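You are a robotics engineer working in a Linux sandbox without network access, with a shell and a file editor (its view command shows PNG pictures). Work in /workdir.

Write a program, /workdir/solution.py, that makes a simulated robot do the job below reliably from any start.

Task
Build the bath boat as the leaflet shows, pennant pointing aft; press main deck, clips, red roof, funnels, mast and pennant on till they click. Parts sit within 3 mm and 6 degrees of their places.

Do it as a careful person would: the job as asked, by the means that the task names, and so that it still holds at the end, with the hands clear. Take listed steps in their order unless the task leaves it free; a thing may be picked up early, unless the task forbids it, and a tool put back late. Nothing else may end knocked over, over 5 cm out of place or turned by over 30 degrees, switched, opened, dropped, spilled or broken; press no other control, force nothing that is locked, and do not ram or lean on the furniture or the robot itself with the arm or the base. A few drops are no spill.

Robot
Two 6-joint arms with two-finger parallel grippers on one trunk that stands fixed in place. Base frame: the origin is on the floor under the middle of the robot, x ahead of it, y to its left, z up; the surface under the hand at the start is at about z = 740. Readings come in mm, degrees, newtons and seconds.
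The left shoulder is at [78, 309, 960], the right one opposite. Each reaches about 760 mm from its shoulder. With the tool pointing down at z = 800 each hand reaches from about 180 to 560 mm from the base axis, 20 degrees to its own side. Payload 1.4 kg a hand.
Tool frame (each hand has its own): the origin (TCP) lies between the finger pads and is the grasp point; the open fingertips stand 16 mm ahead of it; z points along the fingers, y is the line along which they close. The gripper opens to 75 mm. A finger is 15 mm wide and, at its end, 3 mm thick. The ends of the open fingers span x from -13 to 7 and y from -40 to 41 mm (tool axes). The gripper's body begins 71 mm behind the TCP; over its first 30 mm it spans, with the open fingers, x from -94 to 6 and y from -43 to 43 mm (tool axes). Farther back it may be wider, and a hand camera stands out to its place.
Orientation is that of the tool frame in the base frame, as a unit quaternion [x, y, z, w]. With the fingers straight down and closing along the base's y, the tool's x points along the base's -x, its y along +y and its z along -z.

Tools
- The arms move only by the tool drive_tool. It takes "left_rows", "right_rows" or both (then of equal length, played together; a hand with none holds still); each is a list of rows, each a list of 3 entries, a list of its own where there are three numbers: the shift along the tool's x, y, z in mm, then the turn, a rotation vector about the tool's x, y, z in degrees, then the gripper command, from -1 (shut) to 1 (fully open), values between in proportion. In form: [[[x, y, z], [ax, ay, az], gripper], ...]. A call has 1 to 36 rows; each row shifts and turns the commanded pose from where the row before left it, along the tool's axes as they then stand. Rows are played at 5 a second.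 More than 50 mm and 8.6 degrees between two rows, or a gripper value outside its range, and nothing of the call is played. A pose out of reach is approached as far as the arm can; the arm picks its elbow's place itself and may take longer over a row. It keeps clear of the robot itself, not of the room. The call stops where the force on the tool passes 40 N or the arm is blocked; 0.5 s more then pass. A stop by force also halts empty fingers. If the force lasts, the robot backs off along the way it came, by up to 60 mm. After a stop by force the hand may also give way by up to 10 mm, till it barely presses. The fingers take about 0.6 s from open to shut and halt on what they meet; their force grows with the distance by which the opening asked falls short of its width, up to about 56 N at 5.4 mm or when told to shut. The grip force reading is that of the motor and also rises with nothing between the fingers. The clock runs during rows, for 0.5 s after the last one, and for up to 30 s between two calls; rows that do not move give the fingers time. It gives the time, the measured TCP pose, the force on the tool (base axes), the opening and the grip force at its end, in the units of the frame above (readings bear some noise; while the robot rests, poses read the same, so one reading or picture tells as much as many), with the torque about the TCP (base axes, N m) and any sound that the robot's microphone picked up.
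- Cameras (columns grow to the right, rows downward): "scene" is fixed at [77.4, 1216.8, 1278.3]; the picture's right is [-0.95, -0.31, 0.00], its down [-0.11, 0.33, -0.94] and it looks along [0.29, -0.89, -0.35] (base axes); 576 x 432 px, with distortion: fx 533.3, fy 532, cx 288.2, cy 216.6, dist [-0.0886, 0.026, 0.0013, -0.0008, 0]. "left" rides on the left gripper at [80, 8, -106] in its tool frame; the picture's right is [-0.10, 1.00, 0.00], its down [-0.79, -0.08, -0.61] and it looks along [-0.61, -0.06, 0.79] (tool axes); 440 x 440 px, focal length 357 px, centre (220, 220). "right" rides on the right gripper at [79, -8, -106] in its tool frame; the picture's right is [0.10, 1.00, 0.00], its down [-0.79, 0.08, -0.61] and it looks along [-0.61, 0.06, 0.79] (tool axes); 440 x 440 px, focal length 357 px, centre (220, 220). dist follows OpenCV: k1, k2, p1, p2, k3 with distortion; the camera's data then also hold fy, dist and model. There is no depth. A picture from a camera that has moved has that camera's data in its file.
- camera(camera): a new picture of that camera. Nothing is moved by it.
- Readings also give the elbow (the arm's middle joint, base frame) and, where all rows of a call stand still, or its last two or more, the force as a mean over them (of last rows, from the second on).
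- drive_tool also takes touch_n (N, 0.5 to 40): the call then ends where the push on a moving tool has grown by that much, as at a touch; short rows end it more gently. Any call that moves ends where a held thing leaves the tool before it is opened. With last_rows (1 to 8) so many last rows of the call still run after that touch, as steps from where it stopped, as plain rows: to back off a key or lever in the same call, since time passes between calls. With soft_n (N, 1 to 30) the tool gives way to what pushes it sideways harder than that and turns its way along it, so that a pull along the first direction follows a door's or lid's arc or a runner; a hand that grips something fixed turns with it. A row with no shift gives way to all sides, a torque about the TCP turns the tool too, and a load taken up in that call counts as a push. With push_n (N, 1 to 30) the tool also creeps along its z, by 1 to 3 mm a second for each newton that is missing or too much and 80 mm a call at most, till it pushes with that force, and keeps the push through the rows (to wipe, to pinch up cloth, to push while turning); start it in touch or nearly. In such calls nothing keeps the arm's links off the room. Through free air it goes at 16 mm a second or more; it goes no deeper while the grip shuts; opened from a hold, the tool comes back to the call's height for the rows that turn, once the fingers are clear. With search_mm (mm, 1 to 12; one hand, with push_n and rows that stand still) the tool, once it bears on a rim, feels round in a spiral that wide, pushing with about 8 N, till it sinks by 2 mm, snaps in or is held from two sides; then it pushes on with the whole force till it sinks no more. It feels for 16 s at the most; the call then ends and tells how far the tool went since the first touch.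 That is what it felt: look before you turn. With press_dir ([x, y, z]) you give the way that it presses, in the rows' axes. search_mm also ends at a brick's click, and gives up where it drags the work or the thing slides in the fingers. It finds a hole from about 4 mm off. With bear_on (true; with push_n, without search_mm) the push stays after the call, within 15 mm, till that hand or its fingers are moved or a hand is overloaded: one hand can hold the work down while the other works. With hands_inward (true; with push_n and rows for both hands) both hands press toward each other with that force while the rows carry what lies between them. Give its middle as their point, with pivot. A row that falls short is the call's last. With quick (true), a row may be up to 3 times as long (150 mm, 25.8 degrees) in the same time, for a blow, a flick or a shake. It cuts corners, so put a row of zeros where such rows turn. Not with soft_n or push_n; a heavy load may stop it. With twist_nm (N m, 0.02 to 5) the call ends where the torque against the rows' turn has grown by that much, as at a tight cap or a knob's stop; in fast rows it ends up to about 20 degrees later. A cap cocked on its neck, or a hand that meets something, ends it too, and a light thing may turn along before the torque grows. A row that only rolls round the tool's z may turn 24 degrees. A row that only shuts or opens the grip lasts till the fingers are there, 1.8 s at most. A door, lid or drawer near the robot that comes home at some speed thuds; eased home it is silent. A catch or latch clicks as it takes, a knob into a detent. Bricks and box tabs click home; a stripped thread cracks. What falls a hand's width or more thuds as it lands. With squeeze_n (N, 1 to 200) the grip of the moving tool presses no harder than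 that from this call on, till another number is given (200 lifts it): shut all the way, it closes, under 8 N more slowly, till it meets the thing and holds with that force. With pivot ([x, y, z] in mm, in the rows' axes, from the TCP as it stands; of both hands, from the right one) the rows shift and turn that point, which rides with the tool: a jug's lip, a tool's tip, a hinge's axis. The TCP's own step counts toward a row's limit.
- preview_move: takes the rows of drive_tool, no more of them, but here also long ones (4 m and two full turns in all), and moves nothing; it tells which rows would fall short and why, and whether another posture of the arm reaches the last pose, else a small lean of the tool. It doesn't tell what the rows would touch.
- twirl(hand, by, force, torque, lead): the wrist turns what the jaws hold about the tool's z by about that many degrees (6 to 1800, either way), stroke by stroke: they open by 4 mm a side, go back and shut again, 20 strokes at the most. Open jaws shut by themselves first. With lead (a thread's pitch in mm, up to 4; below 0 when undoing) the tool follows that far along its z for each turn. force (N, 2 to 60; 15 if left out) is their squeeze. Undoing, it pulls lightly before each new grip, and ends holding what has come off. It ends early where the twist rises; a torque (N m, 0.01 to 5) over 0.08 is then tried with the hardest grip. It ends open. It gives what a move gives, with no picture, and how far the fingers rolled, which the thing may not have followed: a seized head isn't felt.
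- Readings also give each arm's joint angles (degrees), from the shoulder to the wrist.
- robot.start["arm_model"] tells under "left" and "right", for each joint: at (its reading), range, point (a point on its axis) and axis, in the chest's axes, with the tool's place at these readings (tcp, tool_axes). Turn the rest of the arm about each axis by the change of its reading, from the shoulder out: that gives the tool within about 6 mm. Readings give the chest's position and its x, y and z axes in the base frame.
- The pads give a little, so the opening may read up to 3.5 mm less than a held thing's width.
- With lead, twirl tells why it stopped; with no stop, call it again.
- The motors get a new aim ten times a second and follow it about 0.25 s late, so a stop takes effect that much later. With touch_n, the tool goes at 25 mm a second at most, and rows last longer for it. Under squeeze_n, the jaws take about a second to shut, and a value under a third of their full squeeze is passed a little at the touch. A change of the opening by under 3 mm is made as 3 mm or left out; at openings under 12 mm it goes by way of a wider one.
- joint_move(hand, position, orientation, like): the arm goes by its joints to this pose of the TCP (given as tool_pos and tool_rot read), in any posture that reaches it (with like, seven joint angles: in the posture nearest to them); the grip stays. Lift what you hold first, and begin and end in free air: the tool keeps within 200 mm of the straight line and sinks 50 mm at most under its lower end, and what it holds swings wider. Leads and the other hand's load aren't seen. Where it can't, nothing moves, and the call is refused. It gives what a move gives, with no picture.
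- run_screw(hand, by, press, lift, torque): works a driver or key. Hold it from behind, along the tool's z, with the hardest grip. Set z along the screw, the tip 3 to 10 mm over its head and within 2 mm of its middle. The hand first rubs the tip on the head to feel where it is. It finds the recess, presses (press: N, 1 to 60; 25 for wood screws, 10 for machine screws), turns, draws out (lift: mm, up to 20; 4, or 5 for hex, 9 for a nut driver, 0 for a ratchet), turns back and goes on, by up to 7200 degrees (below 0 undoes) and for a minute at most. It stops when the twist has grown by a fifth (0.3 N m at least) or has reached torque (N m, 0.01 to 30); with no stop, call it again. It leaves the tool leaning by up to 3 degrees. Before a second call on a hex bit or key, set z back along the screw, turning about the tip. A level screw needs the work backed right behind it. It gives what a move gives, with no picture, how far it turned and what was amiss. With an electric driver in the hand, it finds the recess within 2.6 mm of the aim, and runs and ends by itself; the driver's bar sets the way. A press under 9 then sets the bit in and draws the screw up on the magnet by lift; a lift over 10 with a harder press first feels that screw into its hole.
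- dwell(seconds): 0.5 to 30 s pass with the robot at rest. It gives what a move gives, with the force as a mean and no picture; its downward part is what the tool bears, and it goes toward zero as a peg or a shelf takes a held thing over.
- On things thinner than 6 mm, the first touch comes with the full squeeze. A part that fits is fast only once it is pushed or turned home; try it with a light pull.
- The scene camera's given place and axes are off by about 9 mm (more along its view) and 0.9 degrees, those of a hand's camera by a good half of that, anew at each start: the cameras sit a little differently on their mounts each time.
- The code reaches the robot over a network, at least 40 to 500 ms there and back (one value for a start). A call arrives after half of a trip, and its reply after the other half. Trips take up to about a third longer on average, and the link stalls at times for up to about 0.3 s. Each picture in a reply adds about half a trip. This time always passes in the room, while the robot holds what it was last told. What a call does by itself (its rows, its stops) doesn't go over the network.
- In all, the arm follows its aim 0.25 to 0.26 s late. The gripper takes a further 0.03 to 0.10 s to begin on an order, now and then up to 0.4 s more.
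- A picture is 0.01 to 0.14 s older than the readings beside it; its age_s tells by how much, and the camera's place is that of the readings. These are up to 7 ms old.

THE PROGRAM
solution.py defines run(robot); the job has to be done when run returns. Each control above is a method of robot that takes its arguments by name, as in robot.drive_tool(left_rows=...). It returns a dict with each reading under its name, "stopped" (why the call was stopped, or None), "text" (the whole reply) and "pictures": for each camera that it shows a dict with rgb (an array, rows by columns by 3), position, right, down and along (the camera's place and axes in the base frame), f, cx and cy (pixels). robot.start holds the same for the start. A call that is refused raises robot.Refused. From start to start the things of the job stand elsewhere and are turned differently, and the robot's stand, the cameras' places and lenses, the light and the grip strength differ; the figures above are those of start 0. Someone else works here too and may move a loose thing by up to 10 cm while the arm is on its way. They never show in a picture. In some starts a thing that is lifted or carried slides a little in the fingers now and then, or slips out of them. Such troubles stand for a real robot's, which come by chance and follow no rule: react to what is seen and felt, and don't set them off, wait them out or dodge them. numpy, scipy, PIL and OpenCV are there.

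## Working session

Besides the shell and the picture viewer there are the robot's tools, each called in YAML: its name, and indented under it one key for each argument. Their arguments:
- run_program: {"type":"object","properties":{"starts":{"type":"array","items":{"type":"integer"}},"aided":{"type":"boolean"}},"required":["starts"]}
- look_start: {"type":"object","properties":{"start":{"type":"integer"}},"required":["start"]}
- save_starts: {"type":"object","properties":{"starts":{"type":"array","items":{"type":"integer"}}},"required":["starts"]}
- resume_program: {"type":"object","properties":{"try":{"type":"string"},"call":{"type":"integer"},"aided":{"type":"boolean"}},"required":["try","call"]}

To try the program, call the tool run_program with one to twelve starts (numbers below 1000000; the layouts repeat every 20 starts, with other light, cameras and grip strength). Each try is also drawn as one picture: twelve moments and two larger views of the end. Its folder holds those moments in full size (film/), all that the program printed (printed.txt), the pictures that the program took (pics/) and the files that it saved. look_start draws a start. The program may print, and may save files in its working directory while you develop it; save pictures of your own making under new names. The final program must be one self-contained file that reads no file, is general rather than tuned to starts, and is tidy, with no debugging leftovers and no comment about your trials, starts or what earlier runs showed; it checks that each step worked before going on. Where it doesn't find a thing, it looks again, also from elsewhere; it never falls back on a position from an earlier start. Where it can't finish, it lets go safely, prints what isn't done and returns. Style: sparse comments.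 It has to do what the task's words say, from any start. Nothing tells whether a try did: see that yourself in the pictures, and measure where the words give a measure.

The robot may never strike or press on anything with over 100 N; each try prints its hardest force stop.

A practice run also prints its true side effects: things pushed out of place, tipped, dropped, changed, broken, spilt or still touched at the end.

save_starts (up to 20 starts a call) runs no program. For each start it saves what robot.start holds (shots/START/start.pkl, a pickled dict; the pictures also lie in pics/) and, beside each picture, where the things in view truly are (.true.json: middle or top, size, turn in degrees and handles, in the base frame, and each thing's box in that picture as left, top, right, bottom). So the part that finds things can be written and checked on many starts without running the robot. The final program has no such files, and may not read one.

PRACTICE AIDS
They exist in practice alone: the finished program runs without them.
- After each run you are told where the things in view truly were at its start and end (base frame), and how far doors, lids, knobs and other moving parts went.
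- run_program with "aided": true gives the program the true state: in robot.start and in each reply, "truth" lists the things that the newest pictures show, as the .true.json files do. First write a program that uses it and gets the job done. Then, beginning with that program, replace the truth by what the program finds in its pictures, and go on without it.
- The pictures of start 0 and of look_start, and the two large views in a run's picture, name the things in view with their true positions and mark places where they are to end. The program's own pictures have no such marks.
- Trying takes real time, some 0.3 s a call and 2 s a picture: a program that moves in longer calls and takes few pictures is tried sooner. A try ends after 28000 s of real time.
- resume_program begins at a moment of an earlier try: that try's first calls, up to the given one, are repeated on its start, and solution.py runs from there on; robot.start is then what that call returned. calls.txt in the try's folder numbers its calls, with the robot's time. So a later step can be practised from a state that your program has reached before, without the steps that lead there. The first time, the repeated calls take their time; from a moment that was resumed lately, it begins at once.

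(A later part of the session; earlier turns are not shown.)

```bash
cd /workdir; sed -n 420,450p src/job.py; cat src/plan.py; cat src/parts.py
```

```text
    def clear_hands(self):
        for hand in self.hands:
            if self.load(hand):
                self.put_back(self.load(hand))
            self.park(hand)

    def assemble(self):
        for step in STEPS:
            if step.name not in self.named and not self.persist(self.fit_part, step):
                break
        self.persist(self.clear_hands)
        undone = [step.name for step in STEPS if step.name not in self.named]
        print('Not fitted: ' + ', '.join(undone) if undone else 'The boat is built.')

    def build(self):
        for hand in self.hands:
            self.persist(self.calibrate, hand)
        self.persist(self.survey)
        self.assemble()


def run(robot):
    Builder(robot).build()
from world import *


def raised(T, by):
    return pose(p=(0, 0, by)) @ T


def facing(heading, pitch):
    return rot('z', heading) @ rot('y', -pitch) @ DOWN


def box_gap(points, low, high):
    return np.maximum(np.subtract(low, points), np.subtract(points, high)).max(1)


def lowest(hand, T, opening=75, load=None):
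    """Height of the lowest point of the gripper at pose T, and of its load."""
    corners = np.array([[5.1, 3, 16], [-2.7, 3, 16], [8, 4, 13], [-94, 30, -60], [12, 30, -60]]) + [0, opening / 2, 0]
    lens = apply(hand.mount, list(product((-26, 26), (-26, 26), (-30, 5))))
    carried = [apply(load.local, load.shape.V)] if load else []
    return apply(T, np.vstack([corners, corners * [1, -1, 1], lens, *carried]))[:, 2].min()


def clearance(hand, T, points, opening, closed):
    """Least distance to the points and to the table, as the fingers at pose T close from one opening to another."""
    floor = lowest(hand, T, opening)
    gaps, p = [floor - TRAY], apply(inv(T), points[points[:, 2] > floor - 30])
    if len(p):
        x, y, z = p[:, 0], np.abs(p[:, 1]), p[:, 2]
        far, outer = np.interp(z, FINGER[:, 0], FINGER[:, 2]), np.interp(z, FINGER[:, 0], FINGER[:, 4])
        fingers = z - 16, x - 8.5, (far - x) * 0.74, closed / 2 - y, (y - opening / 2 - outer) * 0.95
        gaps.append(np.max(fingers, 0).min())
        gaps.append(box_gap(p, (-94, -65, -200), (12, 65, -60)).min())
        gaps.append(box_gap(apply(inv(hand.mount), p), (-26, -26, -30), (26, 26, 5)).min())
    return min(gaps)


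def obstacles(world, near, without=()):
    things = [t for t in world.known() if t not in without and not isinstance(t.parent, Hand)]
    points = np.vstack([world.stands] + [apply(t.pose, t.shape.skin) for t in things])
    return points[norm(points - near[:3, 3]) < 190]


def ceiling(world, way):
    """A height above all that stands near a way or might have been pushed onto it."""
    tops, spots = [TRAY + (50 if all(thing.trust for thing in world.things) else 90)], np.array(way)[:, :2, 3]
    for thing in world.known():
        if not isinstance(thing.parent, Hand) and norm(spots - thing.centre[:2]).min() < 170 + thing.shape.radius:
            tops.append(apply(thing.pose, thing.shape.V)[:, 2].max())
    return max(tops) + 12


def margin(hand, T):
    return posture(hand.side, hand.reading_for(T))[2]


def bearing(side, point):
    x, y = np.subtract(point[:2], BASES[side][:2])
    return np.degrees(np.arctan2(y, x))


def sweep(side, start, end):
    """Poses from one to the other, on an arc about the arm's base and without a turn past the wrist's stop."""
    base = BASES[side]

    def polar(T):
        x, y, z = T[:3, 3] - base
        heading = bearing(side, T[:3, 3])
        R = rot('z', -heading) @ T[:3, :3] @ DOWN
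        lean = Rotation.from_matrix(R @ rot('z', -yaw_of(R))).as_rotvec(degrees=True)
        return np.r_[np.hypot(x, y), z, heading, yaw_of(R), lean]

    def cartesian(q):
        R = Rotation.from_rotvec(q[4:], degrees=True).as_matrix() @ rot('z', q[3]) @ DOWN
        return at(*base, q[2]) @ pose(R, (q[0], 0, q[1]))

    a, b = polar(start), polar(end)
    n = int(max(norm(start[:3, 3] - end[:3, 3]) / 30, norm((b - a)[3:]) / 12)) + 1
    return [cartesian(a + (b - a) * k / n) for k in range(1, n + 1)]


def above(hand, T, height, load=None):
    """The pose, raised till hand and load are above a height and leaned about the fingertips as the arm needs."""
    tip, best = apply(T, FINGERTIP), (-np.inf, T)
    heading = rot('z', bearing(hand.side, tip))
    for lean in (0, 4, -4, 8, -8, 14, -14, 20, 28, 36, 45):
        R = heading @ rot('y', -lean) @ heading.T
        leaned = pose(R, tip - R @ tip) @ T
        leaned = raised(leaned, max(height - lowest(hand, leaned, hand.opening if load else 75, load), 0))
        best = max(best, (margin(hand, leaned), leaned), key=lambda option: option[0])
        if best[0] > 4:
            break
    return best[1]


def route(world, hand, goal, load=None):
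    """Straight up, over everything, and down to the goal."""
    way = [hand.pose, *sweep(hand.side, hand.pose, goal)]
    height = ceiling(world, way)
    path = [above(hand, T, height, load) for T in way]
    climb = [raised(hand.pose, 30)] if path[0][2, 3] > hand.pose[2, 3] + 40 else []
    return [*climb, *path, goal] if path[-1][2, 3] > goal[2, 3] + 3 else [*climb, *path[:-1], goal]


def viewpoint(world, hand, spot, distance, turn=0):
    """A pose from which a spot shows just below the fingers, or None."""
    for farther, pitch in product((0, 30, 60, 90), range(10, 50, 5)):
        R = facing(bearing(hand.side, spot) + turn, pitch)
        T = pose(R, spot - R @ apply(hand.mount, (distance + farther) * unit(np.array([0, -0.32, 1]))))
        if margin(hand, T) > 10 and lowest(hand, T) > ceiling(world, [T]):
            return T
    return None


class Grasp:
    def __init__(self, hand, hold, width, spin, cost):
        self.hand, self.hold, self.width, self.spin, self.cost = hand, hold, width, spin, cost
        self.opening, self.reading = min(width + 14, 75), 0.0

    def resembles(self, other):
        return self.hand is other.hand and norm(untwist(inv(self.hold) @ other.hold)) < 12


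def plan_grasp(world, hands, thing, goal, spins=(0,), pressing=False, failed=()):
    """The best way for one of the hands to hold a thing both where it is and where it is to go."""
    riders = [other for other in world.known() if other.rests_on(thing)]
    others = obstacles(world, thing.pose, [thing]), obstacles(world, goal, riders)
    options = []
    for rank, (point, width, headings) in enumerate(GRIPS[thing.kind]):
        for heading, pitch, hand in product(headings, range(-5, 50, 5), hands):
            R = facing(heading, pitch)
            hold = pose(R, point - R @ FINGERTIP)
            room = posture(hand.side, thing.pose @ hold)[2]
            for spin in spins if room > 0 else ():
                T = goal @ at(yaw=spin) @ hold
                least = min(room, posture(hand.side, T)[2])
                if least > 0:
                    cost = min(rank, 1) + abs(pitch - 8) / 15 + 75 / (least + 4) + 2 * bool(spin) + abs(spin) / 60
                    cost += pressing * 4 * np.abs(give(hand.side, T, goal[:3, 3])[3:]).sum()
                    options.append(Grasp(hand, hold, width, spin, cost))
    best = None
    for grasp in sorted(options, key=lambda grasp: grasp.cost):
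        if best and grasp.cost > best.cost:
            break
        hand, tools = grasp.hand, (thing.pose @ grasp.hold, goal @ at(yaw=grasp.spin) @ grasp.hold)
        if min(margin(hand, raised(T, by)) for T in tools for by in (0, 45)) < 5:
            continue
        if pressing and margin(hand, straining(hand.side, tools[1], goal[:3, 3], 30)) < 2:
            grasp.cost += 3
        grasp.gap = min(clearance(hand, raised(T, by), points, grasp.opening, grasp.width - 3) + 5 * (by > 0)
                        for T, points in zip(tools, others) for by in (0, 20))
        grasp.cost += 0.6 * max(6 - grasp.gap, 0) + 2 * sum(map(grasp.resembles, failed))
        if grasp.gap > 0.5 and (best is None or grasp.cost < best.cost):
            best = grasp
    return best
from vis import *

TABLE, TRAY = 740.0, 744.6
LYING = pose(rot('x', 90))


def boat_outline(*starboard):
    half = np.array(starboard, float) * [1, -1]
    return np.vstack([half, half[::-1] * [1, -1]])


def inset(outline, by):
    n = unit(np.roll(outline, -1, 0) - outline)[:, ::-1] * [-1, 1]
    m = np.roll(n, 1, 0)
    return outline + by * (n + m) / (1 + (n * m).sum(1))[:, None]


def hull_shape():
    rim = boat_outline((-99.9, 55), (53.9, 55), (99, 44), (129, 25), (141, 8))
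    walls = [(5.9, 0), (0, 33.8), (0, 44), (2.4, 44), (2.4, 33), (2.8, 32.5), (8.2, 5)]
    solids = [loft([level(inset(rim, by), z) for by, z in walls], ['red'] + ['white'] * 3 + ['red'] * 3)]
    for x, length, width in ((-53.8, 55.2, 43.2), (33, 71, 37.5)):
        solids.append(loft([level(rectangle(length - by, width - by, x), z)
                            for by, z in ((0, 5), (0, 11.8), (5.4, 11.8), (5.4, 5))], 'red', closed=True))
    for y in (40, -40):
        for aft, fore, top in ((-141.8, -132.8, 41.7), (-132.8, -123, 25.5), (-123, -99.9, 41.7)):
            solids.append(box(fore - aft, 10, 16.3, top, 'red', (aft + fore) / 2, y))
    return Shape(*solids)


def deck_shape():
    edge = boat_outline((-116.8, 50.8), (32.9, 50.8), (76.8, 40.1), (105.4, 21.9), (116.1, 6.7))
    rings = [lathe([(14.4, 4.3), (14.4, 9.2), (11.8, 9.2), (11.8, 4.3)], 'tan', x, y, closed=True)
             for x, y in ((-98.2, 28.4), (-98.2, -28.4), (65, 0))]
    pegs = [lathe([(r, 4.3), (r, top)], 'tan', x, y, sides=16)
            for x, y, r, top in ((33, 28, 4.8, 15.4), (33, -28, 4.8, 15.4), (98, 0, 3.3, 14.5))]
    return Shape(loft([level(edge, 0), level(edge, 4.3)], 'tan'),
                 box(68.2, 41.2, 4.3, 19.7, 'tan', -32, bevel=1.3), *rings, *pegs)


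def wheel_shape():
    return Shape(*[lathe([(21.9, z), (21.9, z + 3.2)], 'yellow', place=LYING, sides=32) for z in (-33, 29.8)],
                 *[box(3, 41.8, -29.8, 29.8, 'yellow', place=LYING @ at(yaw=a)) for a in (0, 60, 120)],
                 lathe([(4, -46.8), (4, 46.8)], 'steel', place=LYING, sides=12))


def sailor_shape(colour):
    return Shape(lathe([(10.5, 0), (11.1, 16.3), (10.2, 23), (6, 27.1)], colour),
                 lathe([(6, 27.1), (8.5, 32.3), (7.9, 39.5)], 'skin'),
                 lathe([(9.6, 39.5), (9.6, 42.1), (6, 44.8)], 'white'))


def house_shape(length, width, height, sill, lintel, side_panes, end_panes):
    """Panes are given as their width and the places of their middles."""
    return Shape(box(length, width, 0, height, 'white', bevel=0.5),
                 *[box(side_panes[0], width + 0.2, sill, lintel, 'glass', x=x) for x in side_panes[1]],
                 *[box(length + 0.2, end_panes[0], sill, lintel, 'glass', y=y) for y in end_panes[1]])


def stack(colour, *steps):
    bottoms = [0] + [top for _, top in steps]
    return [lathe([(r, z), (r, top)], colour) for (r, top), z in zip(steps, bottoms)]


SHAPES = {
    'hull': hull_shape(),
    'deck': deck_shape(),
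    'wheel': wheel_shape(),
    'motor': Shape(box(48, 36, 0, 22.6, 'green', bevel=3), lathe([(11.5, 22.6), (11.5, 23.4)], 'white')),
    'ballast': Shape(box(61.4, 30.1, 0, 19.7, 'steel', bevel=1.5)),
    'clip': Shape(box(25.4, 11.9, 7.3, 17, 'black', bevel=1.2), box(7.8, 9.4, 0, 7.3, 'black')),
    'cabin': house_shape(76.6, 48.7, 30.9, 9.4, 22.6, (9.9, np.arange(-2, 3) * 13.75), (14.4, (-10.2, 10.2))),
    'sun deck': Shape(box(83.4, 55.6, 0, 12.2, 'blue', bevel=1), box(27, 27, 12.2, 21.5, 'blue', 20.2, bevel=0.6),
                      lathe([(6.7, 12.2), (6.7, 24.3)], 'blue', -21.8)),
    'life ring': Shape(lathe([(13.8, 0), (16.3, 2.5), (16.3, 6.7), (13.8, 9.2), (10.2, 9.2), (7.7, 6.7),
                              (7.7, 2.5), (10.2, 0)], 'orange', closed=True)),
    'wheelhouse': house_shape(35.5, 35.5, 27, 9.2, 18.3, *[(9.8, (-6.9, 6.9))] * 2),
    'roof': Shape(box(42.3, 42.3, 0, 12, 'red', bevel=0.5)),
    'orange sailor': sailor_shape('orange'),
    'green sailor': sailor_shape('green'),
    'blue sailor': sailor_shape('blue'),
    'mast': Shape(*stack('brown', (7.8, 12.4), (5.8, 69.8), (3.2, 82.4))),
    'funnel': Shape(lathe([(10, 0), (10, 36), (10, 46), (10, 56)], ['yellow', 'red', 'yellow', 'yellow']),
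                    lathe([(5.5, 56), (5.5, 65.4)], 'yellow')),
    'pennant': Shape(lathe([(7, 0), (7, 18.6), (5, 20.6)], 'pink'),
                     loft([level([[-6, 2.9], [-6, 19.4], [-32.8, 12]], z) for z in (-1.5, 1.5)], 'pink', place=LYING)),
    'crown': Shape(lathe([(12.3, 0), (12.3, 13.4), (6, 13.4), (6, 0)], 'black', closed=True)),
}

CRADLE = Shape(*[box(24, 12, -30, 12, 'tray', 0, y) for y in (40, -40)])

# Turns about the upright axis that leave a part looking the same; the parts not listed are round.
SYMMETRY = {'hull': 360, 'deck': 360, 'sun deck': 360, 'pennant': 360, 'wheelhouse': 90, 'roof': 90,
            'wheel': 180, 'motor': 180, 'ballast': 180, 'clip': 180, 'cabin': 180}
STAND_HEIGHT = {'hull': TABLE, 'wheel': 774.4, 'clip': 747.0}

# The leaflet's steps: name, kind, what carries it, its place there, how deep it engages, whether it clicks.
Step = namedtuple('Step', 'name kind base place depth clicks')
STEPS = [Step(*step) for step in (
    ('motor', 'motor', 'hull', (-53.8, 0, 5), 7, False),
    ('ballast', 'ballast', 'hull', (33, 0, 5), 7, False),
    ('deck', 'deck', 'hull', (20.8, 0, 34.8), 9, True),
    ('wheel', 'wheel', 'hull', (-127.9, 0, 29.6), 17, False),
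    ('port clip', 'clip', 'hull', (-127.9, 40, 34.5), 8.5, True),
    ('starboard clip', 'clip', 'hull', (-127.9, -40, 34.5), 8.5, True),
    ('cabin', 'cabin', 'deck', (-32, 0, 4.3), 16, False),
    ('sun deck', 'sun deck', 'cabin', (0, 0, 24.8), 6.2, False),
    ('life ring', 'life ring', 'sun deck', (-21.8, 0, 12.2), 12, False),
    ('wheelhouse', 'wheelhouse', 'sun deck', (20.2, 0, 12.2), 9.5, False),
    ('roof', 'roof', 'wheelhouse', (0, 0, 20.8), 6.2, True),
    ('orange sailor', 'orange sailor', 'deck', (65, 0, 4.3), 4.9, False),
    ('green sailor', 'green sailor', 'deck', (-98.2, 28.4, 4.3), 4.9, False),
    ('blue sailor', 'blue sailor', 'deck', (-98.2, -28.4, 4.3), 4.9, False),
    ('mast', 'mast', 'deck', (98, 0, 4.3), 10, True),
    ('port funnel', 'funnel', 'deck', (33, 28, 4.3), 11, True),
    ('starboard funnel', 'funnel', 'deck', (33, -28, 4.3), 11, True),
    ('pennant', 'pennant', 'mast', (0, 0, 69.8), 12.5, True),
    ('port crown', 'crown', 'port funnel', (0, 0, 56), 9.5, False),
    ('starboard crown', 'crown', 'starboard funnel', (0, 0, 56), 9.5, False),
)]

# Ways to hold a part: where the fingertips go, the width there, and the headings of the hand in the part's frame.
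ALONG, ACROSS, AROUND = (90, -90), (0, 180), tuple(range(-180, 180, 15))
GRIPS = {
    'hull': [((-98.6, 0, 33), 8, ALONG), ((-98.7, 0, 40.3), 2.4, ALONG),
             *[((x, y, 40.3), 2.4, ACROSS) for x in (0, -45) for y in (53.8, -53.8)]],
    'motor': [((0, 0, 10), 47.6, ALONG), ((0, 0, 10), 35.6, ACROSS)],
    'ballast': [((0, 0, 10), 61.4, ALONG), ((0, 0, 10), 30.1, ACROSS)],
    'deck': [((-32, 0, 8), 67.6, ALONG), ((-12, 0, 8), 40.8, ACROSS)],
    'wheel': [((0, 0, 10), 3, ALONG)],
    'clip': [((0, y, 10), 25.4, ALONG) for y in (0, 3.5, -3.5)],
    'cabin': [((0, 0, 13), 48.7, ACROSS)],
    'sun deck': [((20, 0, 15), 26.6, ALONG), ((0, 0, 4), 55.3, ACROSS)],
    'life ring': [((0, 0, 2.8), 32.6, AROUND)],
    'wheelhouse': [((0, 0, 12), 35.5, ALONG + ACROSS)],
    'roof': [((0, 0, 3.5), 42.3, ALONG + ACROSS)],
    'mast': [((0, 0, z), 11.6, AROUND) for z in (32, 48)],
    'funnel': [((0, 0, z), 20, AROUND) for z in (24, 38)],
    'pennant': [((0, 0, 4), 14, (0, 15, -15, 180, 165, -165))],
    'crown': [((0, 0, 3), 24.8, AROUND)],
    **{colour + ' sailor': [((0, 0, 9), 22, AROUND)] for colour in ('orange', 'green', 'blue')},
}

FINGERTIP = np.array([0.5, 0.0, 16.0])
# Sections of a finger in the tool frame: z, near x, far x, inner y, outer y.
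FINGER = np.array([[-66, 8.8, -74, 3.0, 28.0], [-46, 8.8, -60, 2.6, 19.5], [-36, 8.8, -49, 2.0, 15.2],
                   [-24, 8.8, -39.4, 1.5, 10.2], [-12, 8.3, -28.4, 0.7, 6.1], [-2, 8.4, -19.7, 0.1, 4.3],
                   [6, 8.3, -12.7, -0.1, 3.0], [13, 8.0, -5.3, -0.2, 2.0], [16, 5.1, -2.7, 0.1, 1.8]])


def gripper_shape(opening):
    fingers = [loft([level(np.array([[far, inner], [near, inner], [near, outer], [far, outer]])[::s] * [1, s]
                           + [0, s * opening / 2], z) for z, near, far, inner, outer in FINGER], 'finger')
               for s in (1, -1)]
    return Shape(*fingers, box(104, 150, -100, -64, 'finger', -42))
```

```bash
cd /workdir; cat src/world.py
```

```text
from kin import *

# Doubts of an arm's readings: joint offsets, shift of its base, sag, place of the fingers, play of the joints.
ARM_DOUBT = np.r_[0.6, 1.0, 1.0, 2.5, 1.5, 2.0, 8.0, 3.0, 3.0, 0.7, 0.7, 1.2, 1.5, [1.0] * 3, [0.4] * 3, [0.13] * 6]
LOOSE = (30, 30, 0.5, 0.4, 0.4, 30)
SLIP, JOLT, ASKEW = (3, 0.3, 3, 1.5, 8, 1.5), (4, 4, 1, 1, 1, 2), (4, 4, 3, 5, 5, 6)
GOOD_FIT, FIRST_FIT, SURE_FIT = 0.38, 0.5, 0.72


def spread(T, sigma, frame=None):
    """Covariance, in the frame T, of moves along the base's axes or along those of another frame."""
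    B = adjoint(inv(T) @ (pose(p=T[:3, 3]) if frame is None else frame))
    return B * np.square(sigma) @ B.T


class Frame:
    pose = np.eye(4)

    def lever(self, size):
        return np.zeros((6, size))


TABLE_TOP = Frame()


class Thing:
    def __init__(self, kind, key, first):
        self.kind, self.key, self.slot = kind, key, slice(first, first + 6)
        self.shape = SHAPES[kind]
        self.parent, self.local, self.home = None, np.eye(4), None
        self.placed, self.trust = False, 0.0
        self.least_share = 0.3 if self.shape.radius > 100 else 0.6

    @property
    def pose(self):
        return self.parent.pose @ self.local

    @property
    def centre(self):
        return apply(self.pose, self.shape.centre)

    def lever(self, size):
        """How the pose, in its own frame, follows the estimated quantities."""
        M = adjoint(inv(self.local)) @ self.parent.lever(size)
        M[:, self.slot] += np.eye(6)
        return M

    def adjust(self, step):
        self.local = self.local @ twist(step[self.slot])

    def rests_on(self, other):
        return self is other or isinstance(self.parent, Thing) and self.parent.rests_on(other)

    def meets(self, shape, T):
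        between = inv(self.pose) @ T
        return any((np.abs(apply(place, a.skin[::5]) - b.centre) < np.ptp(b.V, axis=0) / 2).all(1).mean() > 0.04
                   for a, b, place in ((shape, self.shape, between), (self.shape, shape, inv(between))))


class Hand:
    """Where a hand truly is: its reading, put right by the estimated errors of its arm."""

    def __init__(self, side, first):
        self.side, self.slot = side, slice(first, first + len(ARM_DOUBT))
        self.errors = np.zeros(len(ARM_DOUBT))
        self.read = self.pose = self.mount = self.given_mount = np.eye(4)
        self.opening = 75.0
        self.warmth = np.zeros(1)

    def loads(self, T):
        axes, points, _ = posture(self.side, T)
        return axes, points, (np.cross(apply(T, [-40, 0, -110]) - points, -UP) * axes).sum(1)[1:5] / 300

    def truly(self, T):
        axes, points, load = self.loads(T)
        e = self.errors
        T = bent(T, axes, points, e[:6] + e[19:] + np.r_[0, load * e[9:13], 0])
        return pose(p=e[6:9]) @ T @ twist(e[13:19])

    def reading_for(self, T):
        read = T
        for _ in range(4):
            read = read @ twist(untwist(inv(self.truly(read)) @ T))
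        return read

    def lever(self, size):
        axes, points, load = self.loads(self.read)
        R = self.read[:3, :3]
        J = np.c_[np.radians(np.cross(axes, self.read[:3, 3] - points)) @ R, axes @ R].T
        M = np.zeros((6, size))
        M[:, self.slot] = np.hstack([J, np.r_[R.T, np.zeros((3, 3))], J[:, 1:5] * load, np.eye(6), J])
        return M

    def adjust(self, step):
        self.errors = self.errors + step[self.slot]
        self.pose = self.truly(self.read)


class World:
    """Kalman filter over the errors of both arms and the poses of all parts."""

    def __init__(self):
        n = len(ARM_DOUBT)
        self.hands = {'left': Hand('left', 0), 'right': Hand('right', n)}
        kinds = ['hull'] + [step.kind for step in STEPS]
        self.things = [Thing(kind, f'{kind} {i}', 2 * n + 6 * i) for i, kind in enumerate(kinds)]
        self.hull, self.stands = self.things[0], np.zeros((0, 3))
        self.size = 2 * n + 6 * len(kinds)
        self.cov = np.diag(np.r_[ARM_DOUBT, ARM_DOUBT, np.zeros(6 * len(kinds))] ** 2)

    def known(self):
        return [thing for thing in self.things if thing.parent]

    def boat(self):
        return [thing for thing in self.known() if thing.rests_on(self.hull)]

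    def note(self, hand, read):
        """Take a new reading; the farther the arm went, the less is known of its play."""
        moved = norm(untwist(inv(hand.read) @ read) * [1, 1, 1, 4, 4, 4])
        if moved > 0.4:
            keep, play = np.exp(-moved / 12), np.arange(hand.slot.stop - 6, hand.slot.stop)
            hand.errors[-6:] *= keep
            self.cov[play] *= keep
            self.cov[:, play] *= keep
            drift = (0.015 * ARM_DOUBT[:-6]) ** 2 * min(moved, 300) / 100
            self.cov[hand.slot, hand.slot] += np.diag(np.r_[drift, (1 - keep ** 2) * ARM_DOUBT[-6:] ** 2])
        hand.read, hand.pose = read, hand.truly(read)

    def doubt(self, thing, sigma, frame=None):
        self.cov[thing.slot, thing.slot] += spread(thing.pose, sigma, frame)

    def put(self, thing, parent, T, sigma, frame=None):
        thing.parent, thing.local = parent, inv(parent.pose) @ T
        self.cov[thing.slot], self.cov[:, thing.slot] = 0, 0
        self.doubt(thing, sigma, frame)

    def relative(self, thing, other):
        """Pose of a thing as seen from a hand or another thing, its lever and its covariance."""
        T = inv(other.pose) @ thing.pose
        M = thing.lever(self.size) - adjoint(inv(T)) @ other.lever(self.size)
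        return T, M, M @ self.cov @ M.T + 1e-6 * np.eye(6)

    def fuse(self, thing, hand, seen, H):
        for _ in range(2):
            T, M, S = self.relative(thing, hand)
            step = self.cov @ M.T @ np.linalg.solve(S, untwist(inv(T) @ seen))
            for item in self.known() + list(self.hands.values()):
                item.adjust(step)
        gain = M @ self.cov
        self.cov = self.cov - gain.T @ np.linalg.solve(np.eye(6) + H @ S, H) @ gain
        self.cov = (self.cov + self.cov.T) / 2


class Fit:
    def __init__(self, T, H=None, score=0.0, points=0, strain=0.0, extent=1.0):
        self.T, self.H, self.score, self.points, self.strain = T, H, score, points, strain
        self.good = score > GOOD_FIT and strain < 40
        self.merit = score * np.exp(-0.005 * strain) * np.sqrt(extent)


class View:
    """One picture of a hand's camera, and the fitting of parts to it."""

    def __init__(self, world, hand, rgb):
        if len(hand.warmth) < 20000:
            hand.warmth = np.r_[hand.warmth, warmth_of(rgb)]
        self.world, self.hand, self.picture = world, hand, Picture(rgb, np.median(hand.warmth))
        self.gripper = gripper_shape(hand.opening), inv(hand.mount)
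        self.seen, self.missed = {}, set()

    def from_base(self):
        return inv(self.hand.pose @ self.hand.mount)

    def scene(self):
        C = self.from_base()
        return {'gripper': self.gripper, **{t.key: (t.shape, C @ t.pose) for t in self.world.known()}}

    def edges(self, group, T, scene):
        """The visible edge points of things that move as one, in the frame of the first, which is at T."""
        places = [inv(group[0].pose) @ thing.pose for thing in group] if group[1:] else [np.eye(4)]
        scene = {**scene, **{thing.key: (thing.shape, T @ place) for thing, place in zip(group, places)}}
        step = np.clip(group[0].shape.radius * FOCAL / max(T[2, 3], 50) / 25, 2.0, 5.0)
        tables = [visible_edges(thing.key, scene, self.from_base()[:3, 2], step) for thing in group]
        for s, place in zip(tables, places):
            s['P'] = apply(place, s['P'])
        return {key: np.concatenate([s[key] for s in tables]) for key in tables[0]}

    def starts(self, s, T, S):
        """Poses to fit from: the best places on a grid over the directions in which the prior is widest."""
        s = pick(s, slice(None, None, len(s['P']) // 130 + 1))
        uv = project(apply(T, s['P']))
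        axes = np.linalg.cholesky(S).T
        moves = np.array([project(apply(T @ twist(0.01 * v), s['P'])) - uv for v in axes]) / 0.01
        across = (moves * s['n']).sum(2)
        ways = np.linalg.svd(across)[0].T
        spreads = np.percentile(np.abs(ways @ across), 92, axis=1)
        grids = [np.arange(-n, n + 1) * step / max(spread, 0.1)
                 for spread, step, most in zip(spreads, (2.5, 2.5, 5), (16, 16, 2))
                 for n in [int(min(2.5 * spread / step, most))]]
        steps = np.stack(np.meshgrid(*grids), -1).reshape(-1, 3)
        steps = steps[norm(steps) < 3]
        score = self.picture.agreement(s, uv[:, None] + np.einsum('gk,knd->ngd', steps @ ways[:3], moves, optimize=True))
        score *= np.exp(-0.025 * norm(steps) ** 2)
        found, least = [], 0.8 * score.max()
        while len(found) < 3 and score.max() > least:
            best = steps[score.argmax()]
            found.append(T @ twist(best @ ways[:3] @ axes))
            score[norm((steps - best) * spreads[:3]) < 6] = 0
        return found, max(min(spreads[0], 2.5), spreads[3])

    def refine(self, group, T, prior, S, scene, reaches, expected):
        stiffness, s, laid = np.linalg.inv(S), None, T
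        for reach in reaches:
            if s is None or np.abs(project(apply(T, s['P'])) - project(apply(laid, s['P']))).max() > 3:
                s, laid = self.edges(group, T, scene), T
                if len(s['P']) < 12:
                    return Fit(T)
            offset, strength = self.picture.match(s, project(apply(T, s['P'])), reach)
            H, g = edge_terms(s, T, offset, edge_weight(offset, strength, reach), group[0].kind not in SYMMETRY)
            T = T @ twist(np.linalg.solve(H + stiffness, g + stiffness @ untwist(inv(T) @ prior)))
        weight = np.where(s['inner'] == s['outer'], 0.5, 1.0)
        score = np.average(strength * np.exp(-0.5 * (offset / 1.1) ** 2), weights=weight)
        error = untwist(inv(prior) @ T)
        return Fit(T, H, score, len(offset), error @ stiffness @ error, min(len(offset) / expected, 1))

    def fit(self, group, prior, S, scene, near=False):
        """The pose near a prior one (camera frame, covariance S) at which the edges match best."""
        s = self.edges(group, prior, scene)
        if len(s['P']) < 12:
            return Fit(prior)
        starts, slack = ([], 2) if near else self.starts(s, prior, S)
        reaches = [r for r in (9, 6, 4) if r < 2.5 * slack] + [3, 2, 2]
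        fits = [self.refine(group, T, prior, S, scene, reaches, len(s['P'])) for T in starts or [prior]]
        best = max(fits, key=lambda fit: fit.merit)
        if 0.3 < best.score < SURE_FIT:
            fits.append(self.refine(group, best.T, prior, S, scene, (12, 9, 9, 6, 4, 3, 2, 2), len(s['P'])))
        return max(fits, key=lambda fit: fit.merit)

    def follow(self, thing, jolts=(), riders=(), near=False):
        """Fit a thing where it is expected; with jolts (covariances), also try whether it has been shifted."""
        T, _, S = self.world.relative(thing, self.hand)
        group, prior, scene = [thing, *riders], inv(self.hand.mount) @ T, self.scene()
        fit, shifted = self.fit(group, prior, S, scene, near), 0
        for jolt, doubtful in zip(jolts if fit.points else (), (0.8, 0.5)):
            other = self.fit(group, prior, S + jolt, scene) if fit.merit < doubtful else fit
            if other.good and other.merit > 1.1 * fit.merit and other.points > 25:
                fit, shifted = other, jolt
        if fit.good:
            loose = thing.parent is TABLE_TOP and thing is not self.world.hull
            blur = 0.4 if riders else 12 * max(SURE_FIT - fit.score, 0) * loose
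            H = np.linalg.solve(np.eye(6) + fit.H * np.repeat([blur, blur / 2], 3) ** 2, fit.H)
            self.world.cov[thing.slot, thing.slot] += shifted
            self.world.fuse(thing, self.hand, self.hand.mount @ fit.T, H)
            self.seen[thing] = fit
            self.missed.discard(thing)
        elif thing not in self.seen and fit.points > 25:
            if riders and fit.points > 150 or self.share(thing, prior, scene) > thing.least_share:
                self.missed.add(thing)
        return fit

    def share(self, thing, T, scene):
        """The part of a thing that lies in the picture and is not hidden."""
        X = apply(T, thing.shape.skin[::len(thing.shape.skin) // 60])
        uv = project(X)
        depth = cast(uv, {key: item for key, item in scene.items() if key != thing.key})[0]
        return (in_frame(uv) & (depth > X[:, 2] - 2)).mean()

    def showing(self, things):
        """Those of the things that lie in the picture, the largest first."""
        def size(thing):
            T = self.from_base() @ thing.pose
            uv = np.clip(project(apply(T, thing.shape.V)), 0, SIDE)
            return np.ptp(uv, axis=0).prod() * (apply(T, thing.shape.centre)[2] > 20 - 0.5 * thing.shape.radius)

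        return sorted((thing for thing in things if size(thing) > 400), key=size, reverse=True)

    def follow_boat(self, suspects):
        world, hull = self.world, self.world.hull
        riders = [t for t in world.boat() if t.placed and t not in suspects and t.kind != 'wheel']
        world.doubt(hull, (0.3, 0.3, 0, 0, 0, 0.2))
        T, _, S = world.relative(hull, self.hand)
        here = self.fit([hull, *riders], inv(self.hand.mount) @ T, S, self.scene())
        if here.merit < 0.65 and (here.points > 100 or not hull.trust):
            guess, there = self.relocate([hull, *riders])
            if there.score > max(FIRST_FIT, 1.2 * here.score) and there.points > max(100, here.points / 2):
                if self.adopt(hull, guess, there, riders):
                    return
        self.follow(hull, [spread(hull.pose, JOLT)], self.showing(riders))

    def follow_all(self, suspects=()):
        """Fit all known things: first the load, then the boat as a whole, then the rest."""
        world, hull, grip = self.world, self.world.hull, self.hand.pose @ at(*FINGERTIP)
        for thing in world.things:
            if thing.parent is self.hand:
                world.doubt(thing, np.multiply(SLIP, 0.08), grip)
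                self.follow(thing, [spread(thing.pose, np.multiply(SLIP, k), grip) for k in (1, 2.5)])
        if hull.parent and (self.showing([hull]) or not hull.trust):
            self.follow_boat(suspects)
        for thing in self.showing(world.known()):
            if thing.parent is TABLE_TOP and thing is not hull:
                world.doubt(thing, (0.15, 0.15, 0, 0, 0, 12 / thing.shape.radius))
            elif not (thing.rests_on(hull) and hull in self.seen and world.boat()[1:]):
                continue
            if thing.kind == 'wheel':
                world.doubt(thing, (0, 0, 0, 0, 6, 0), thing.pose)
            self.follow(thing, [spread(thing.pose, np.multiply(ASKEW, k)) for k in (1, 2) if thing in suspects])

    def rate(self):
        """Trust a thing as far as it fits; one that is missed twice is forgotten."""
        for thing in self.world.known():
            if thing in self.seen:
                score = self.seen[thing].score
                thing.trust = (thing.trust + score) / 2 if thing.trust else score
            elif thing in self.missed and thing.parent is TABLE_TOP:
                if not thing.trust and thing is not self.world.hull:
                    thing.parent = None
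                thing.trust = 0.0

    def relocate(self, group):
        """Look for the boat, with all that is on it, round its last place: a guess, and the fit from it."""
        C, hull, scene = self.from_base(), group[0], self.scene()
        points = np.vstack([apply(thing.pose, thing.shape.skin[::9]) for thing in group])
        X = apply(C, points)
        depth, _, colour, _ = cast(project(X), {thing.key: scene[thing.key] for thing in group})
        use = (np.abs(depth - X[:, 2]) < 2) & (colour != COLOURS.index('tan'))
        local, colour = apply(inv(hull.pose), points[use]), colour[use]
        hidden = [item for key, item in scene.items() if key not in [thing.key for thing in group]]
        like = self.picture.like - self.picture.like.mean((1, 2), keepdims=True) - 0.3
        like *= 1 - np.max([silhouette(*item) for item in hidden], 0)
        options = []
        for dx, dy, turn in product(range(-120, 121, 8), range(-120, 121, 8), (-8, 0, 8)):
            T = pose(p=(dx, dy, 0)) @ hull.pose @ at(yaw=turn)
            uv = project(apply(C @ T, local))
            inside = in_frame(uv)
            x, y = uv[inside].astype(int).T
            options.append((like[colour[inside], y, x].sum(), T))
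        guesses = []
        for score, T in sorted(options, key=lambda option: -option[0])[:60]:
            if score > 0 and len(guesses) < 3 and all(norm((T - other)[:3, 3]) > 20 for other in guesses):
                guesses.append(T)
        fits = [(T, self.fit(group, C @ T, spread(T, (6, 6, 1.5, 0.7, 0.7, 4)), scene)) for T in guesses]
        return max(fits, key=lambda option: option[1].score, default=(None, Fit(None)))

    def adopt(self, thing, guess, fit, riders=()):
        """Take a thing to rest where a fit puts it, at the height and tilt of the guess, if the picture bears it out."""
        world, T = self.world, inv(self.from_base()) @ fit.T
        before = thing.parent, thing.local, world.cov.copy()
        centre = apply(guess, thing.shape.centre)
        spot = self.on_plane(project(apply(fit.T, thing.shape.centre)), centre[2])
        world.put(thing, TABLE_TOP, at(*spot, yaw_of(T @ inv(guess))) @ at(*-centre) @ guess, LOOSE)
        if thing.kind == 'wheel':
            world.doubt(thing, (0, 0, 0, 0, 10, 0), thing.pose)
        if self.follow(thing, riders=self.showing(riders), near=True).good:
            thing.trust = fit.score
            return True
        thing.parent, thing.local, world.cov = before
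        return False

    def on_plane(self, uv, z):
        C = self.hand.pose @ self.hand.mount
        ray = C[:3, :3] @ rays(np.asarray(uv, float))
        return C[:3, 3] + ray * (z - C[2, 3]) / min(ray[2], -0.05)

    def guesses(self, thing, rests, free):
        """Poses on the table at which the thing would fill a patch of its colour, best first."""
        shape, C = thing.shape, self.from_base()
        like = cv2.resize(self.picture.like[shape.colours[0]], None, fx=0.5, fy=0.5, interpolation=cv2.INTER_AREA) * free
        _, _, stats, middles = cv2.connectedComponentsWithStats((like > 0.5).astype(np.uint8))
        like, free = (np.pad(a, 110).astype(np.float32) for a in (like, free))
        found = []
        for patch, (area, middle) in enumerate(zip(stats[1:, 4], middles[1:] * 2 + 0.5)):
            for rest, turns in rests if area > 12 else ():
                centre = apply(rest, shape.centre)
                spot = self.on_plane(middle, centre[2])
                across = shape.radius * FOCAL / 2 / apply(C, spot)[2]
                for yaw in turns if reachable(spot, shape) and across > 6 and 0.08 < area / across ** 2 < 8 else ():
                    T = at(*spot, yaw) @ at(*-centre) @ rest
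                    mask = silhouette(shape, C @ T, shape.colours[0], 2)
                    x, y, w, h = cv2.boundingRect(mask)
                    inside = np.pad(mask[y:y + h, x:x + w], 3)
                    around = cv2.dilate(inside, np.ones((7, 7), np.uint8)) - inside
                    m = int(min(0.5 * across + 2, 100))
                    window = np.s_[y + 107 - m:y + 113 + h + m, x + 107 - m:x + 113 + w + m]
                    hit, shown, spill = (cv2.matchTemplate(a[window], b.astype(np.float32), cv2.TM_CCORR)
                                         for a, b in ((like, inside), (free, inside), (like, around)))
                    score = hit / (np.maximum(shown, 0.5 * inside.sum()) + spill + 0.3 * np.maximum(area - hit, 1))
                    dy, dx = np.unravel_index(score.argmax(), score.shape)
                    moved = self.on_plane(middle + 2 * np.array([dx - m, dy - m]), centre[2])
                    found.append((score.max(), patch, pose(p=moved - spot) @ T))
        best = []
        for score, patch, T in sorted(found, key=lambda f: -f[0]):
            rivals = [other for origin, other in best if origin == patch]
            if score > 0.4 and len(rivals) < 4 and all(np.abs(untwist(inv(T) @ other)).max() > 25 for other in rivals):
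                best.append((patch, T))
        return [T for _, T in best[:20]]

    def search(self):
        """Look for lost and doubtful things anywhere in the picture; where two claim one spot, the better fit wins."""
        world, C, claims = self.world, self.from_base(), []
        things = [t for t in world.things if t.trust < SURE_FIT and t.parent in (None, TABLE_TOP)
                  and not (t is world.hull and (t.trust or world.boat()[1:]))]
        scene = {key: item for key, item in self.scene().items() if key not in [thing.key for thing in things]}
        free = 1 - np.max([silhouette(*item, shrink=2) for item in scene.values()], 0)
        for thing in {thing.kind: thing for thing in things}.values():
            for guess in self.guesses(thing, upright(thing.kind), free):
                fit = self.fit([thing], C @ guess, spread(guess, (5, 5, 3, 1.5, 1.5, 7)), scene)
                if fit.score > FIRST_FIT and fit.points >= 40 and self.share(thing, fit.T, scene) > thing.least_share:
                    claims.append((thing.kind, guess, fit))
        for kind, guess, fit in sorted(claims, key=lambda claim: -claim[2].score):
            T = inv(self.from_base()) @ fit.T
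            clash = [thing for thing in world.known() if thing.trust and thing.meets(SHAPES[kind], T)]
            thing = min((t for t in things if t.kind == kind),
                        key=lambda t: (t not in clash, t.trust, norm((t.pose - T)[:3, 3]) if t.parent else 150))
            weaker = all(t in things and t.trust < fit.score - 0.08 for t in clash + [thing])
            if weaker and reachable(T[:3, 3], thing.shape) and self.adopt(thing, guess, fit):
                for other in set(clash) - {thing}:
                    other.parent, other.trust = None, 0.0
                    self.seen.pop(other, None)


def reachable(spot, shape):
    return spot[0] > 150 and np.hypot(spot[0] - 60, abs(spot[1]) - 300) < 630 + shape.radius / 2


def upright(kind):
    period = SYMMETRY.get(kind, 0)
    turns = -90 + wrap(np.arange(0, max(period, 1), 10), max(period, 1))
    T = at(z=STAND_HEIGHT.get(kind, TRAY))
    return [(T @ pose(rot('y', roll)), turns) for roll in ((-20, 0, 20) if kind == 'wheel' else (0,))]


def find_mount(mount, pictures):
    """The camera's place on the hand, from the outline of the fingers at several openings."""
    T, stiffness = inv(mount), np.diag(np.array([6, 6, 6, 0.6, 0.6, 0.6]) ** -2.0)
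    camera = adjoint(inv(mount))
    stiffness = camera.T @ stiffness @ camera
    for reach in (30, 24, 18, 12, 8, 6, 4, 3, 2, 2):
        H, g, scores = stiffness, stiffness @ untwist(inv(T) @ inv(mount)), []
        for picture, opening in pictures:
            s = visible_edges('gripper', {'gripper': (gripper_shape(opening), T)}, np.zeros(3))
            s = pick(s, s['outline'] & (s['sharp'][:, 2] > -40))
            offset, strength = picture.match(s, project(apply(T, s['P'])), reach)
            terms = edge_terms(s, T, offset, edge_weight(offset, strength, reach))
            H, g = H + terms[0], g + terms[1]
            scores.append((strength * np.exp(-0.5 * offset ** 2)).mean())
        T = T @ twist(np.linalg.solve(H, g))
    return inv(T), np.mean(scores)
```

```bash
cd /workdir; cat src/geo.py src/kin.py; cat dev/hook.py; cat dev/mk.py
```

```text
from collections import namedtuple
from functools import cached_property
from itertools import product

import cv2
import numpy as np
from scipy.spatial.transform import Rotation


def rot(axis, degrees):
    return Rotation.from_euler(axis, degrees, degrees=True).as_matrix()


def pose(R=None, p=(0, 0, 0)):
    T = np.eye(4)
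    T[:3, 3] = p
    if R is not None:
        T[:3, :3] = R
    return T


def at(x=0.0, y=0.0, z=0.0, yaw=0.0):
    return pose(rot('z', yaw), (x, y, z))


def inv(T):
    return pose(T[:3, :3].T, -T[:3, :3].T @ T[:3, 3])


def apply(T, points):
    return np.asarray(points, float) @ T[:3, :3].T + T[:3, 3]


def twist(v):
    """Pose from a shift (mm) and a rotation vector (degrees)."""
    return pose(Rotation.from_rotvec(v[3:], degrees=True).as_matrix(), v[:3])


def untwist(T):
    return np.r_[T[:3, 3], Rotation.from_matrix(T[:3, :3]).as_rotvec(degrees=True)]


def yaw_of(T):
    return np.degrees(np.arctan2(T[1, 0] - T[0, 1], T[0, 0] + T[1, 1]))


def tilt_of(T):
    return np.degrees(np.arccos(np.clip(T[2, 2], -1, 1)))


def wrap(angle, period=360.0):
    return (angle + period / 2) % period - period / 2


def norm(v):
    return np.linalg.norm(v, axis=-1)


def unit(v):
    return v / np.maximum(norm(v), 1e-9)[..., None]


def loft(rings, colours, closed=False, bevel=0.0, place=None):
    """Solid through anticlockwise rings, listed from below; closed joins the last ring to the first."""
    n, m = len(rings[0]), len(rings)
    colours = [colours] * m if isinstance(colours, str) else colours
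    faces = [([k * n + i, k * n + (i + 1) % n, (k + 1) % m * n + (i + 1) % n, (k + 1) % m * n + i], colours[k])
             for k in range(m if closed else m - 1) for i in range(n)]
    if not closed:
        faces += [(list(range(n))[::-1], colours[0]), (list(range((m - 1) * n, m * n)), colours[-1])]
    points = np.vstack(rings)
    return points if place is None else apply(place, points), faces, bevel


def level(outline, z):
    return np.c_[outline, np.full(len(outline), z)]


def rectangle(length, width, x=0.0, y=0.0):
    return np.array([[-1, -1], [1, -1], [1, 1], [-1, 1]]) * [length / 2, width / 2] + [x, y]


def box(length, width, z0, z1, colour, x=0.0, y=0.0, **more):
    return loft([level(rectangle(length, width, x, y), z) for z in (z0, z1)], colour, **more)


def lathe(profile, colours, x=0.0, y=0.0, sides=24, **more):
    a = np.arange(sides) * 2 * np.pi / sides
    circle = np.c_[np.cos(a), np.sin(a)] / np.cos(np.pi / sides) ** 0.67
    return loft([level(circle * r + [x, y], z) for r, z in profile], colours, **more)


def adjoint(T):
    R = T[:3, :3]
    return np.block([[R, np.radians(np.cross(T[:3, 3], R.T).T)], [np.zeros((3, 3)), R]])
from parts import *

UP = np.array([0.0, 0.0, 1.0])
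DOWN = np.diag([-1.0, 1.0, -1.0])
BASES = {'left': np.array([60.0, 300.0, 960.0]), 'right': np.array([60.0, -300.0, 960.0])}
UPPER_ARM, FOREARM = 264.0, 252.3
JOINT_STIFFNESS = np.array([6.0, 7.0, 5.5, 0.2, 0.2, 0.17])  # N m per degree


def posture(side, T):
    """Axes of the six joints, points on them, and the least margin to a limit (degrees or mm)."""
    base = BASES[side]
    x, _, z = T[:3, :3].T
    wrist = apply(T, [-44, 0, -166.5])
    out = unit((wrist - base) * [1, 1, 0])
    across = np.array([-out[1], out[0], 0])
    link = unit(z - across * (across @ z))
    knuckle, shoulder = wrist - 73.8 * link, base + 20 * out
    span = norm(knuckle - shoulder)
    rise = np.arctan2(knuckle[2] - shoulder[2], (knuckle - shoulder) @ out)
    rise += np.arccos(np.clip((UPPER_ARM ** 2 + span ** 2 - FOREARM ** 2) / (2 * UPPER_ARM * span), -1, 1))
    elbow = shoulder + UPPER_ARM * (np.cos(rise) * out + np.sin(rise) * UP)
    fore = unit(knuckle - elbow)
    sway = (link @ out) * -UP + link[2] * out
    pitch = np.degrees(np.arctan2(fore @ -sway, fore @ link))
    roll = np.degrees(np.arctan2(np.cross(sway, x) @ z, sway @ x))
    off_body = (apply(T, [[80, 0, -106], [0, 0, 0]])[:, ::2] - [[192, 878], [230, 870]]).max(1).min()
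    margin = min(UPPER_ARM + FOREARM - span, span - 200, 88 - abs(pitch - 13.75), 118 - abs(roll),
                 70 - abs(np.degrees(np.arcsin(across @ z))), off_body)
    axes = np.array([UP, across, across, across, sway, z])
    return axes, np.array([base, shoulder, elbow, knuckle, wrist, wrist]), margin


def bent(T, axes, points, degrees):
    turns = Rotation.from_rotvec(axes * degrees[:, None], degrees=True).as_matrix()
    for R, point in zip(turns[::-1], points[::-1]):
        T = pose(R, point - R @ point) @ T
    return T


def give(side, T, point):
    """Degrees by which each joint yields per newton of a downward push at a point."""
    axes, points, _ = posture(side, T)
    return np.cross(axes, point - points) @ -UP / 1000 / JOINT_STIFFNESS


def straining(side, T, point, force, share=0.7):
    """The aim at which a hand that is held at T pushes straight down at a point."""
    axes, points, _ = posture(side, T)
    return bent(T, axes, points, force * give(side, T, point) * np.repeat([1, share], 3))

# ---- debug hooks (dev only)
import pickle, time as _time, traceback, os, sys, zlib
np.set_printoptions(precision=1, suppress=True, linewidth=200, sign=' ')
LOG = []; PUSH = []; NOTES = []
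CALLS = [0]
_out = open('debug.txt', 'w')
def say(*a):
    print(*a, file=_out); _out.flush()
_print = print
def print(*a, **k):
    if 'file' in k: return _print(*a, **k)
    NOTES.append('%d %s' % (CALLS[0], ' '.join(map(str, a)))); say('!!!!!', CALLS[0], *a)
def _rel(b, hand):
    t = b.load(hand)
    st = getattr(b, 'dbg_step', None)
    if t and st and t.kind == st[1] and st[2] in b.named:
        T = inv(b.named[st[2]].pose @ at(*st[3])) @ t.pose
        if norm(T[:3, 3]) < 60:
            return 'rel %s' % np.r_[T[:3, 3], Rotation.from_matrix(T[:3, :3]).as_euler('zyx', degrees=True)[::-1]]
    return ''
TRUTH = []
class _Robot:
    def __init__(s, r): s.r = r; s.start = r.start; s.Refused = r.Refused
    def __getattr__(s, k):
        f = getattr(s.r, k)
        def g(**kw):
            CALLS[0] += 1
            r = f(**kw)
            if r.get('truth') and k == 'camera': TRUTH.append((CALLS[0], r['truth']))
            if CALLS[0] == 3: say(list(r))
            if k == 'camera' and r.get('heard'): say(CALLS[0], 'heard at picture', r['heard'])
            if r.get('heard') and 'snap' not in r['heard']: NOTES.append('%d heard %s' % (CALLS[0], r['heard'][:60]))
            return r
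        return g
_play, _look, _pic = Arms.play, Arms.look, Arms.picture
def play(self, hand, aims, grip=None, *a, **kw):
    p0 = hand.pose
    try:
        return _play(self, hand, aims, grip, *a, **kw)
    finally:
        r = self.reply; s = hand.side
        if hand in self.aims: PUSH.append((s, self.aims[hand], hand.read, r.get(s + '_mean force', r[s + '_contact_force']), r[s + '_wrist_torque'], CALLS[0]))
        say('%4d  %s d%s e%s F%s o%.1f %s %s %s %s' % (CALLS[0], s[0], (hand.pose[:3, 3] - p0[:3, 3]), (hand.read[:3, 3] - aims[-1][:3, 3]) if aims else '', np.array(r.get(s + '_mean force', r[s + '_contact_force'])).round().astype(int), r[s + '_opening'],
          'T' if kw.get('touching') else '', _rel(self, hand), 'stopped:' + r['stopped'][:150] if r['stopped'] else '', {k: v for k, v in r.items() if not k.startswith(('left', 'right', 'chest', 'text', 'time_s', 'stopped', 'pictures', 'truth')) or 'reach' in k} or ''))
        if r['stopped']: NOTES.append('%d stop %s' % (CALLS[0], r['stopped'][:70]))
_log = open('log.pkl', 'wb')
def flush():
    if LOG and LOG[-1]: pickle.dump(LOG[-1], _log); _log.flush(); LOG[-1] = None
def picture(self, hand):
    p = _pic(self, hand); flush()
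    LOG.append(dict(call=CALLS[0], side=hand.side, rgb=cv2.imencode('.png', p)[1], before=zlib.compress(pickle.dumps(self.world), 1)))
    return p
def look(self, hand, suspects=()):
    t0 = _time.process_time(); load = self.load(hand); l0 = load.local if load else None; w = self.world; n0 = len(LOG)
    lost = {t for t in w.things if not t.trust}; old = {t: t.pose for t in w.known()}
    v = _look(self, hand, suspects)
    LOG[-1].update(things={t.key: (t.kind, t.pose) for t in w.known()}, C=hand.pose @ hand.mount, mount=hand.mount, opening=hand.opening, seen={t.key: f.score for t, f in v.seen.items()}, missed=[t.key for t in v.missed],
                   step=getattr(self, 'dbg_step', None) and tuple(self.dbg_step), read=hand.read, held=[t.key for t in w.things if t.parent is hand], warmth=np.median(hand.warmth), suspects=[t.key for t in suspects])
    slip = untwist(inv(at(*FINGERTIP)) @ load.local @ inv(l0) @ at(*FINGERTIP)) if load and load.parent is hand else None
    moved = ['%s%s' % (t.key, (t.pose - old[t])[:3, 3]) for t in v.seen if t in old and t.parent is TABLE_TOP and norm((t.pose - old[t])[:3, 3]) > 8]
    found = [t.key for t in lost if t.trust]; st = getattr(self, 'dbg_step', None)
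    own = ['own%s' % untwist(inv(at(*st[3])) @ t.local) for t in suspects if t.placed and st]
    say('%4d LOOK#%d%s %s %s MISS%s %s %s %s %s %s %.1fs' % (CALLS[0], len(LOG) - 1, '+' * (len(LOG) - n0 - 1), hand.side[0], ' '.join('%s:%d' % (t.key.split()[0][:5], f.score * 100) for t, f in v.seen.items()), [t.key for t in v.missed],
        'slip%s' % slip if slip is not None and norm(slip) > 0.8 else '', _rel(self, hand), 'FOUND%s' % found if found else '', 'MOVED%s' % moved if moved else '', ' '.join(own), _time.process_time() - t0))
    if slip is not None and norm(slip) > 3: NOTES.append('%d slip %s %s' % (CALLS[0], load.kind, slip))
    if moved and CALLS[0] > 45: NOTES.append('%d moved %s' % (CALLS[0], moved))
    return v
Arms.play, Arms.look, Arms.picture = play, look, picture
_fit = Builder.fit_part
def fit_part(self, step, *a, **kw):
    if step[0] == STOP_AT: raise KeyboardInterrupt
    self.dbg_step = step
    pickle.dump({k: v for k, v in self.__dict__.items() if k != 'robot' and k != 'reply'} | {'reply': {k: v for k, v in self.reply.items() if k != 'pictures'}}, open('ck_%d.pkl' % CALLS[0], 'wb'))
    say('=====', step[0], 'call', CALLS[0], 't', self.reply['time_s'])
    r = _fit(self, step, *a, **kw)
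    if step[0] in self.named:
        e = untwist(inv(at(*step[3])) @ self.named[step[0]].local)
        say('   PLACED', step[0], e, 'click', self.clicked, 'hull', self.world.hull.pose[:3, 3], round(yaw_of(self.world.hull.pose), 1))
        if norm(e[:3]) > 2.4: NOTES.append('%d off %s %s' % (CALLS[0], step[0], e))
    return r
Builder.fit_part = fit_part
_plan = plan_grasp
def plan_grasp(world, hands, thing, *a, **kw):
    t0 = _time.process_time(); g = _plan(world, hands, thing, *a, **kw)
    if g: say('   grasp', thing.key, g.hand.side, 'yaw', round(yaw_of((thing.pose @ g.hold)[:3, :3] @ DOWN)), 'pitch', round(180 - tilt_of(g.hold)), 'spin', g.spin, 'at', apply(g.hold, FINGERTIP), 'gap %.1f cost %.1f' % (g.gap, g.cost), 'thing', thing.pose[:3, 3], round(yaw_of(thing.pose), 1), 'tilt %.0f' % tilt_of(thing.pose), '%.1fs' % (_time.process_time() - t0))
    else: say('   grasp NONE', thing.key, thing.pose[:3, 3])
    return g
def run(robot):
    b = Builder(_Robot(robot)); t0 = _time.time()
    try:
        if RESUME:
            b.__dict__.update(pickle.load(open(RESUME, 'rb'))); CALLS[0] = int(RESUME.split('_')[-1][:-4])
            b.note(robot.start if 'left_tool_rot' in robot.start else b.reply)
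            experiment(b) if 'experiment' in globals() else b.assemble()
        else:
            b.build()
    except KeyboardInterrupt:
        pass
    except Exception:
        print(traceback.format_exc()[-700:])
    flush(); pickle.dump(PUSH, open('push.pkl', 'wb')); pickle.dump(TRUTH, open('truth.pkl', 'wb'))
    _print('\n'.join(n[:140] if 'File' not in n else n for n in NOTES[:16])); _print('named', len(b.named), 'calls', CALLS[0], 'looks', len(LOG), 'real %.0f' % (_time.time() - t0), 'cpu %.0f' % _time.process_time())
"""mk.py [final] [stop=name] [resume=path] [exp=file] : builds ../solution.py"""
import sys,re
a=dict(x.split('=',1) if '=' in x else (x,1) for x in sys.argv[1:])
mods=['geo','vis','parts','kin','world','plan','job']
out=''
for m in mods:
    s=open(f'/workdir/src/{m}.py').read()
    s=re.sub(r'^from (%s) import \*\n'%'|'.join(mods),'',s,flags=re.M).strip('\n')
    out+=s+'\n\n\n'
out=out.rstrip('\n')+'\n'
if 'final' not in a:
    out+=f"\nSTOP_AT={a.get('stop')!r}\nRESUME={a.get('resume')!r}\nSAVE_WORLD={'save' in a}\n"+open('/workdir/dev/hook.py').read()
    out+='''
import sys as _sys, types as _types
_m = _types.ModuleType('solmod'); _m.__dict__.update(globals()); _sys.modules['solmod'] = _m
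for _c in [v for v in list(globals().values()) if isinstance(v, type) and v.__module__ == Builder.__module__]: _c.__module__ = 'solmod'
Frame.__reduce__ = lambda s: 'TABLE_TOP'
Thing.__getstate__ = lambda s: {k: v for k, v in s.__dict__.items() if k != 'shape'}
Thing.__setstate__ = lambda s, d: s.__dict__.update(d, shape=SHAPES[d['kind']])
'''
    if 'exp' in a: out+=open(a['exp']).read()
open('/workdir/solution.py','w').write(out)
compile(out,'solution.py','exec')
```

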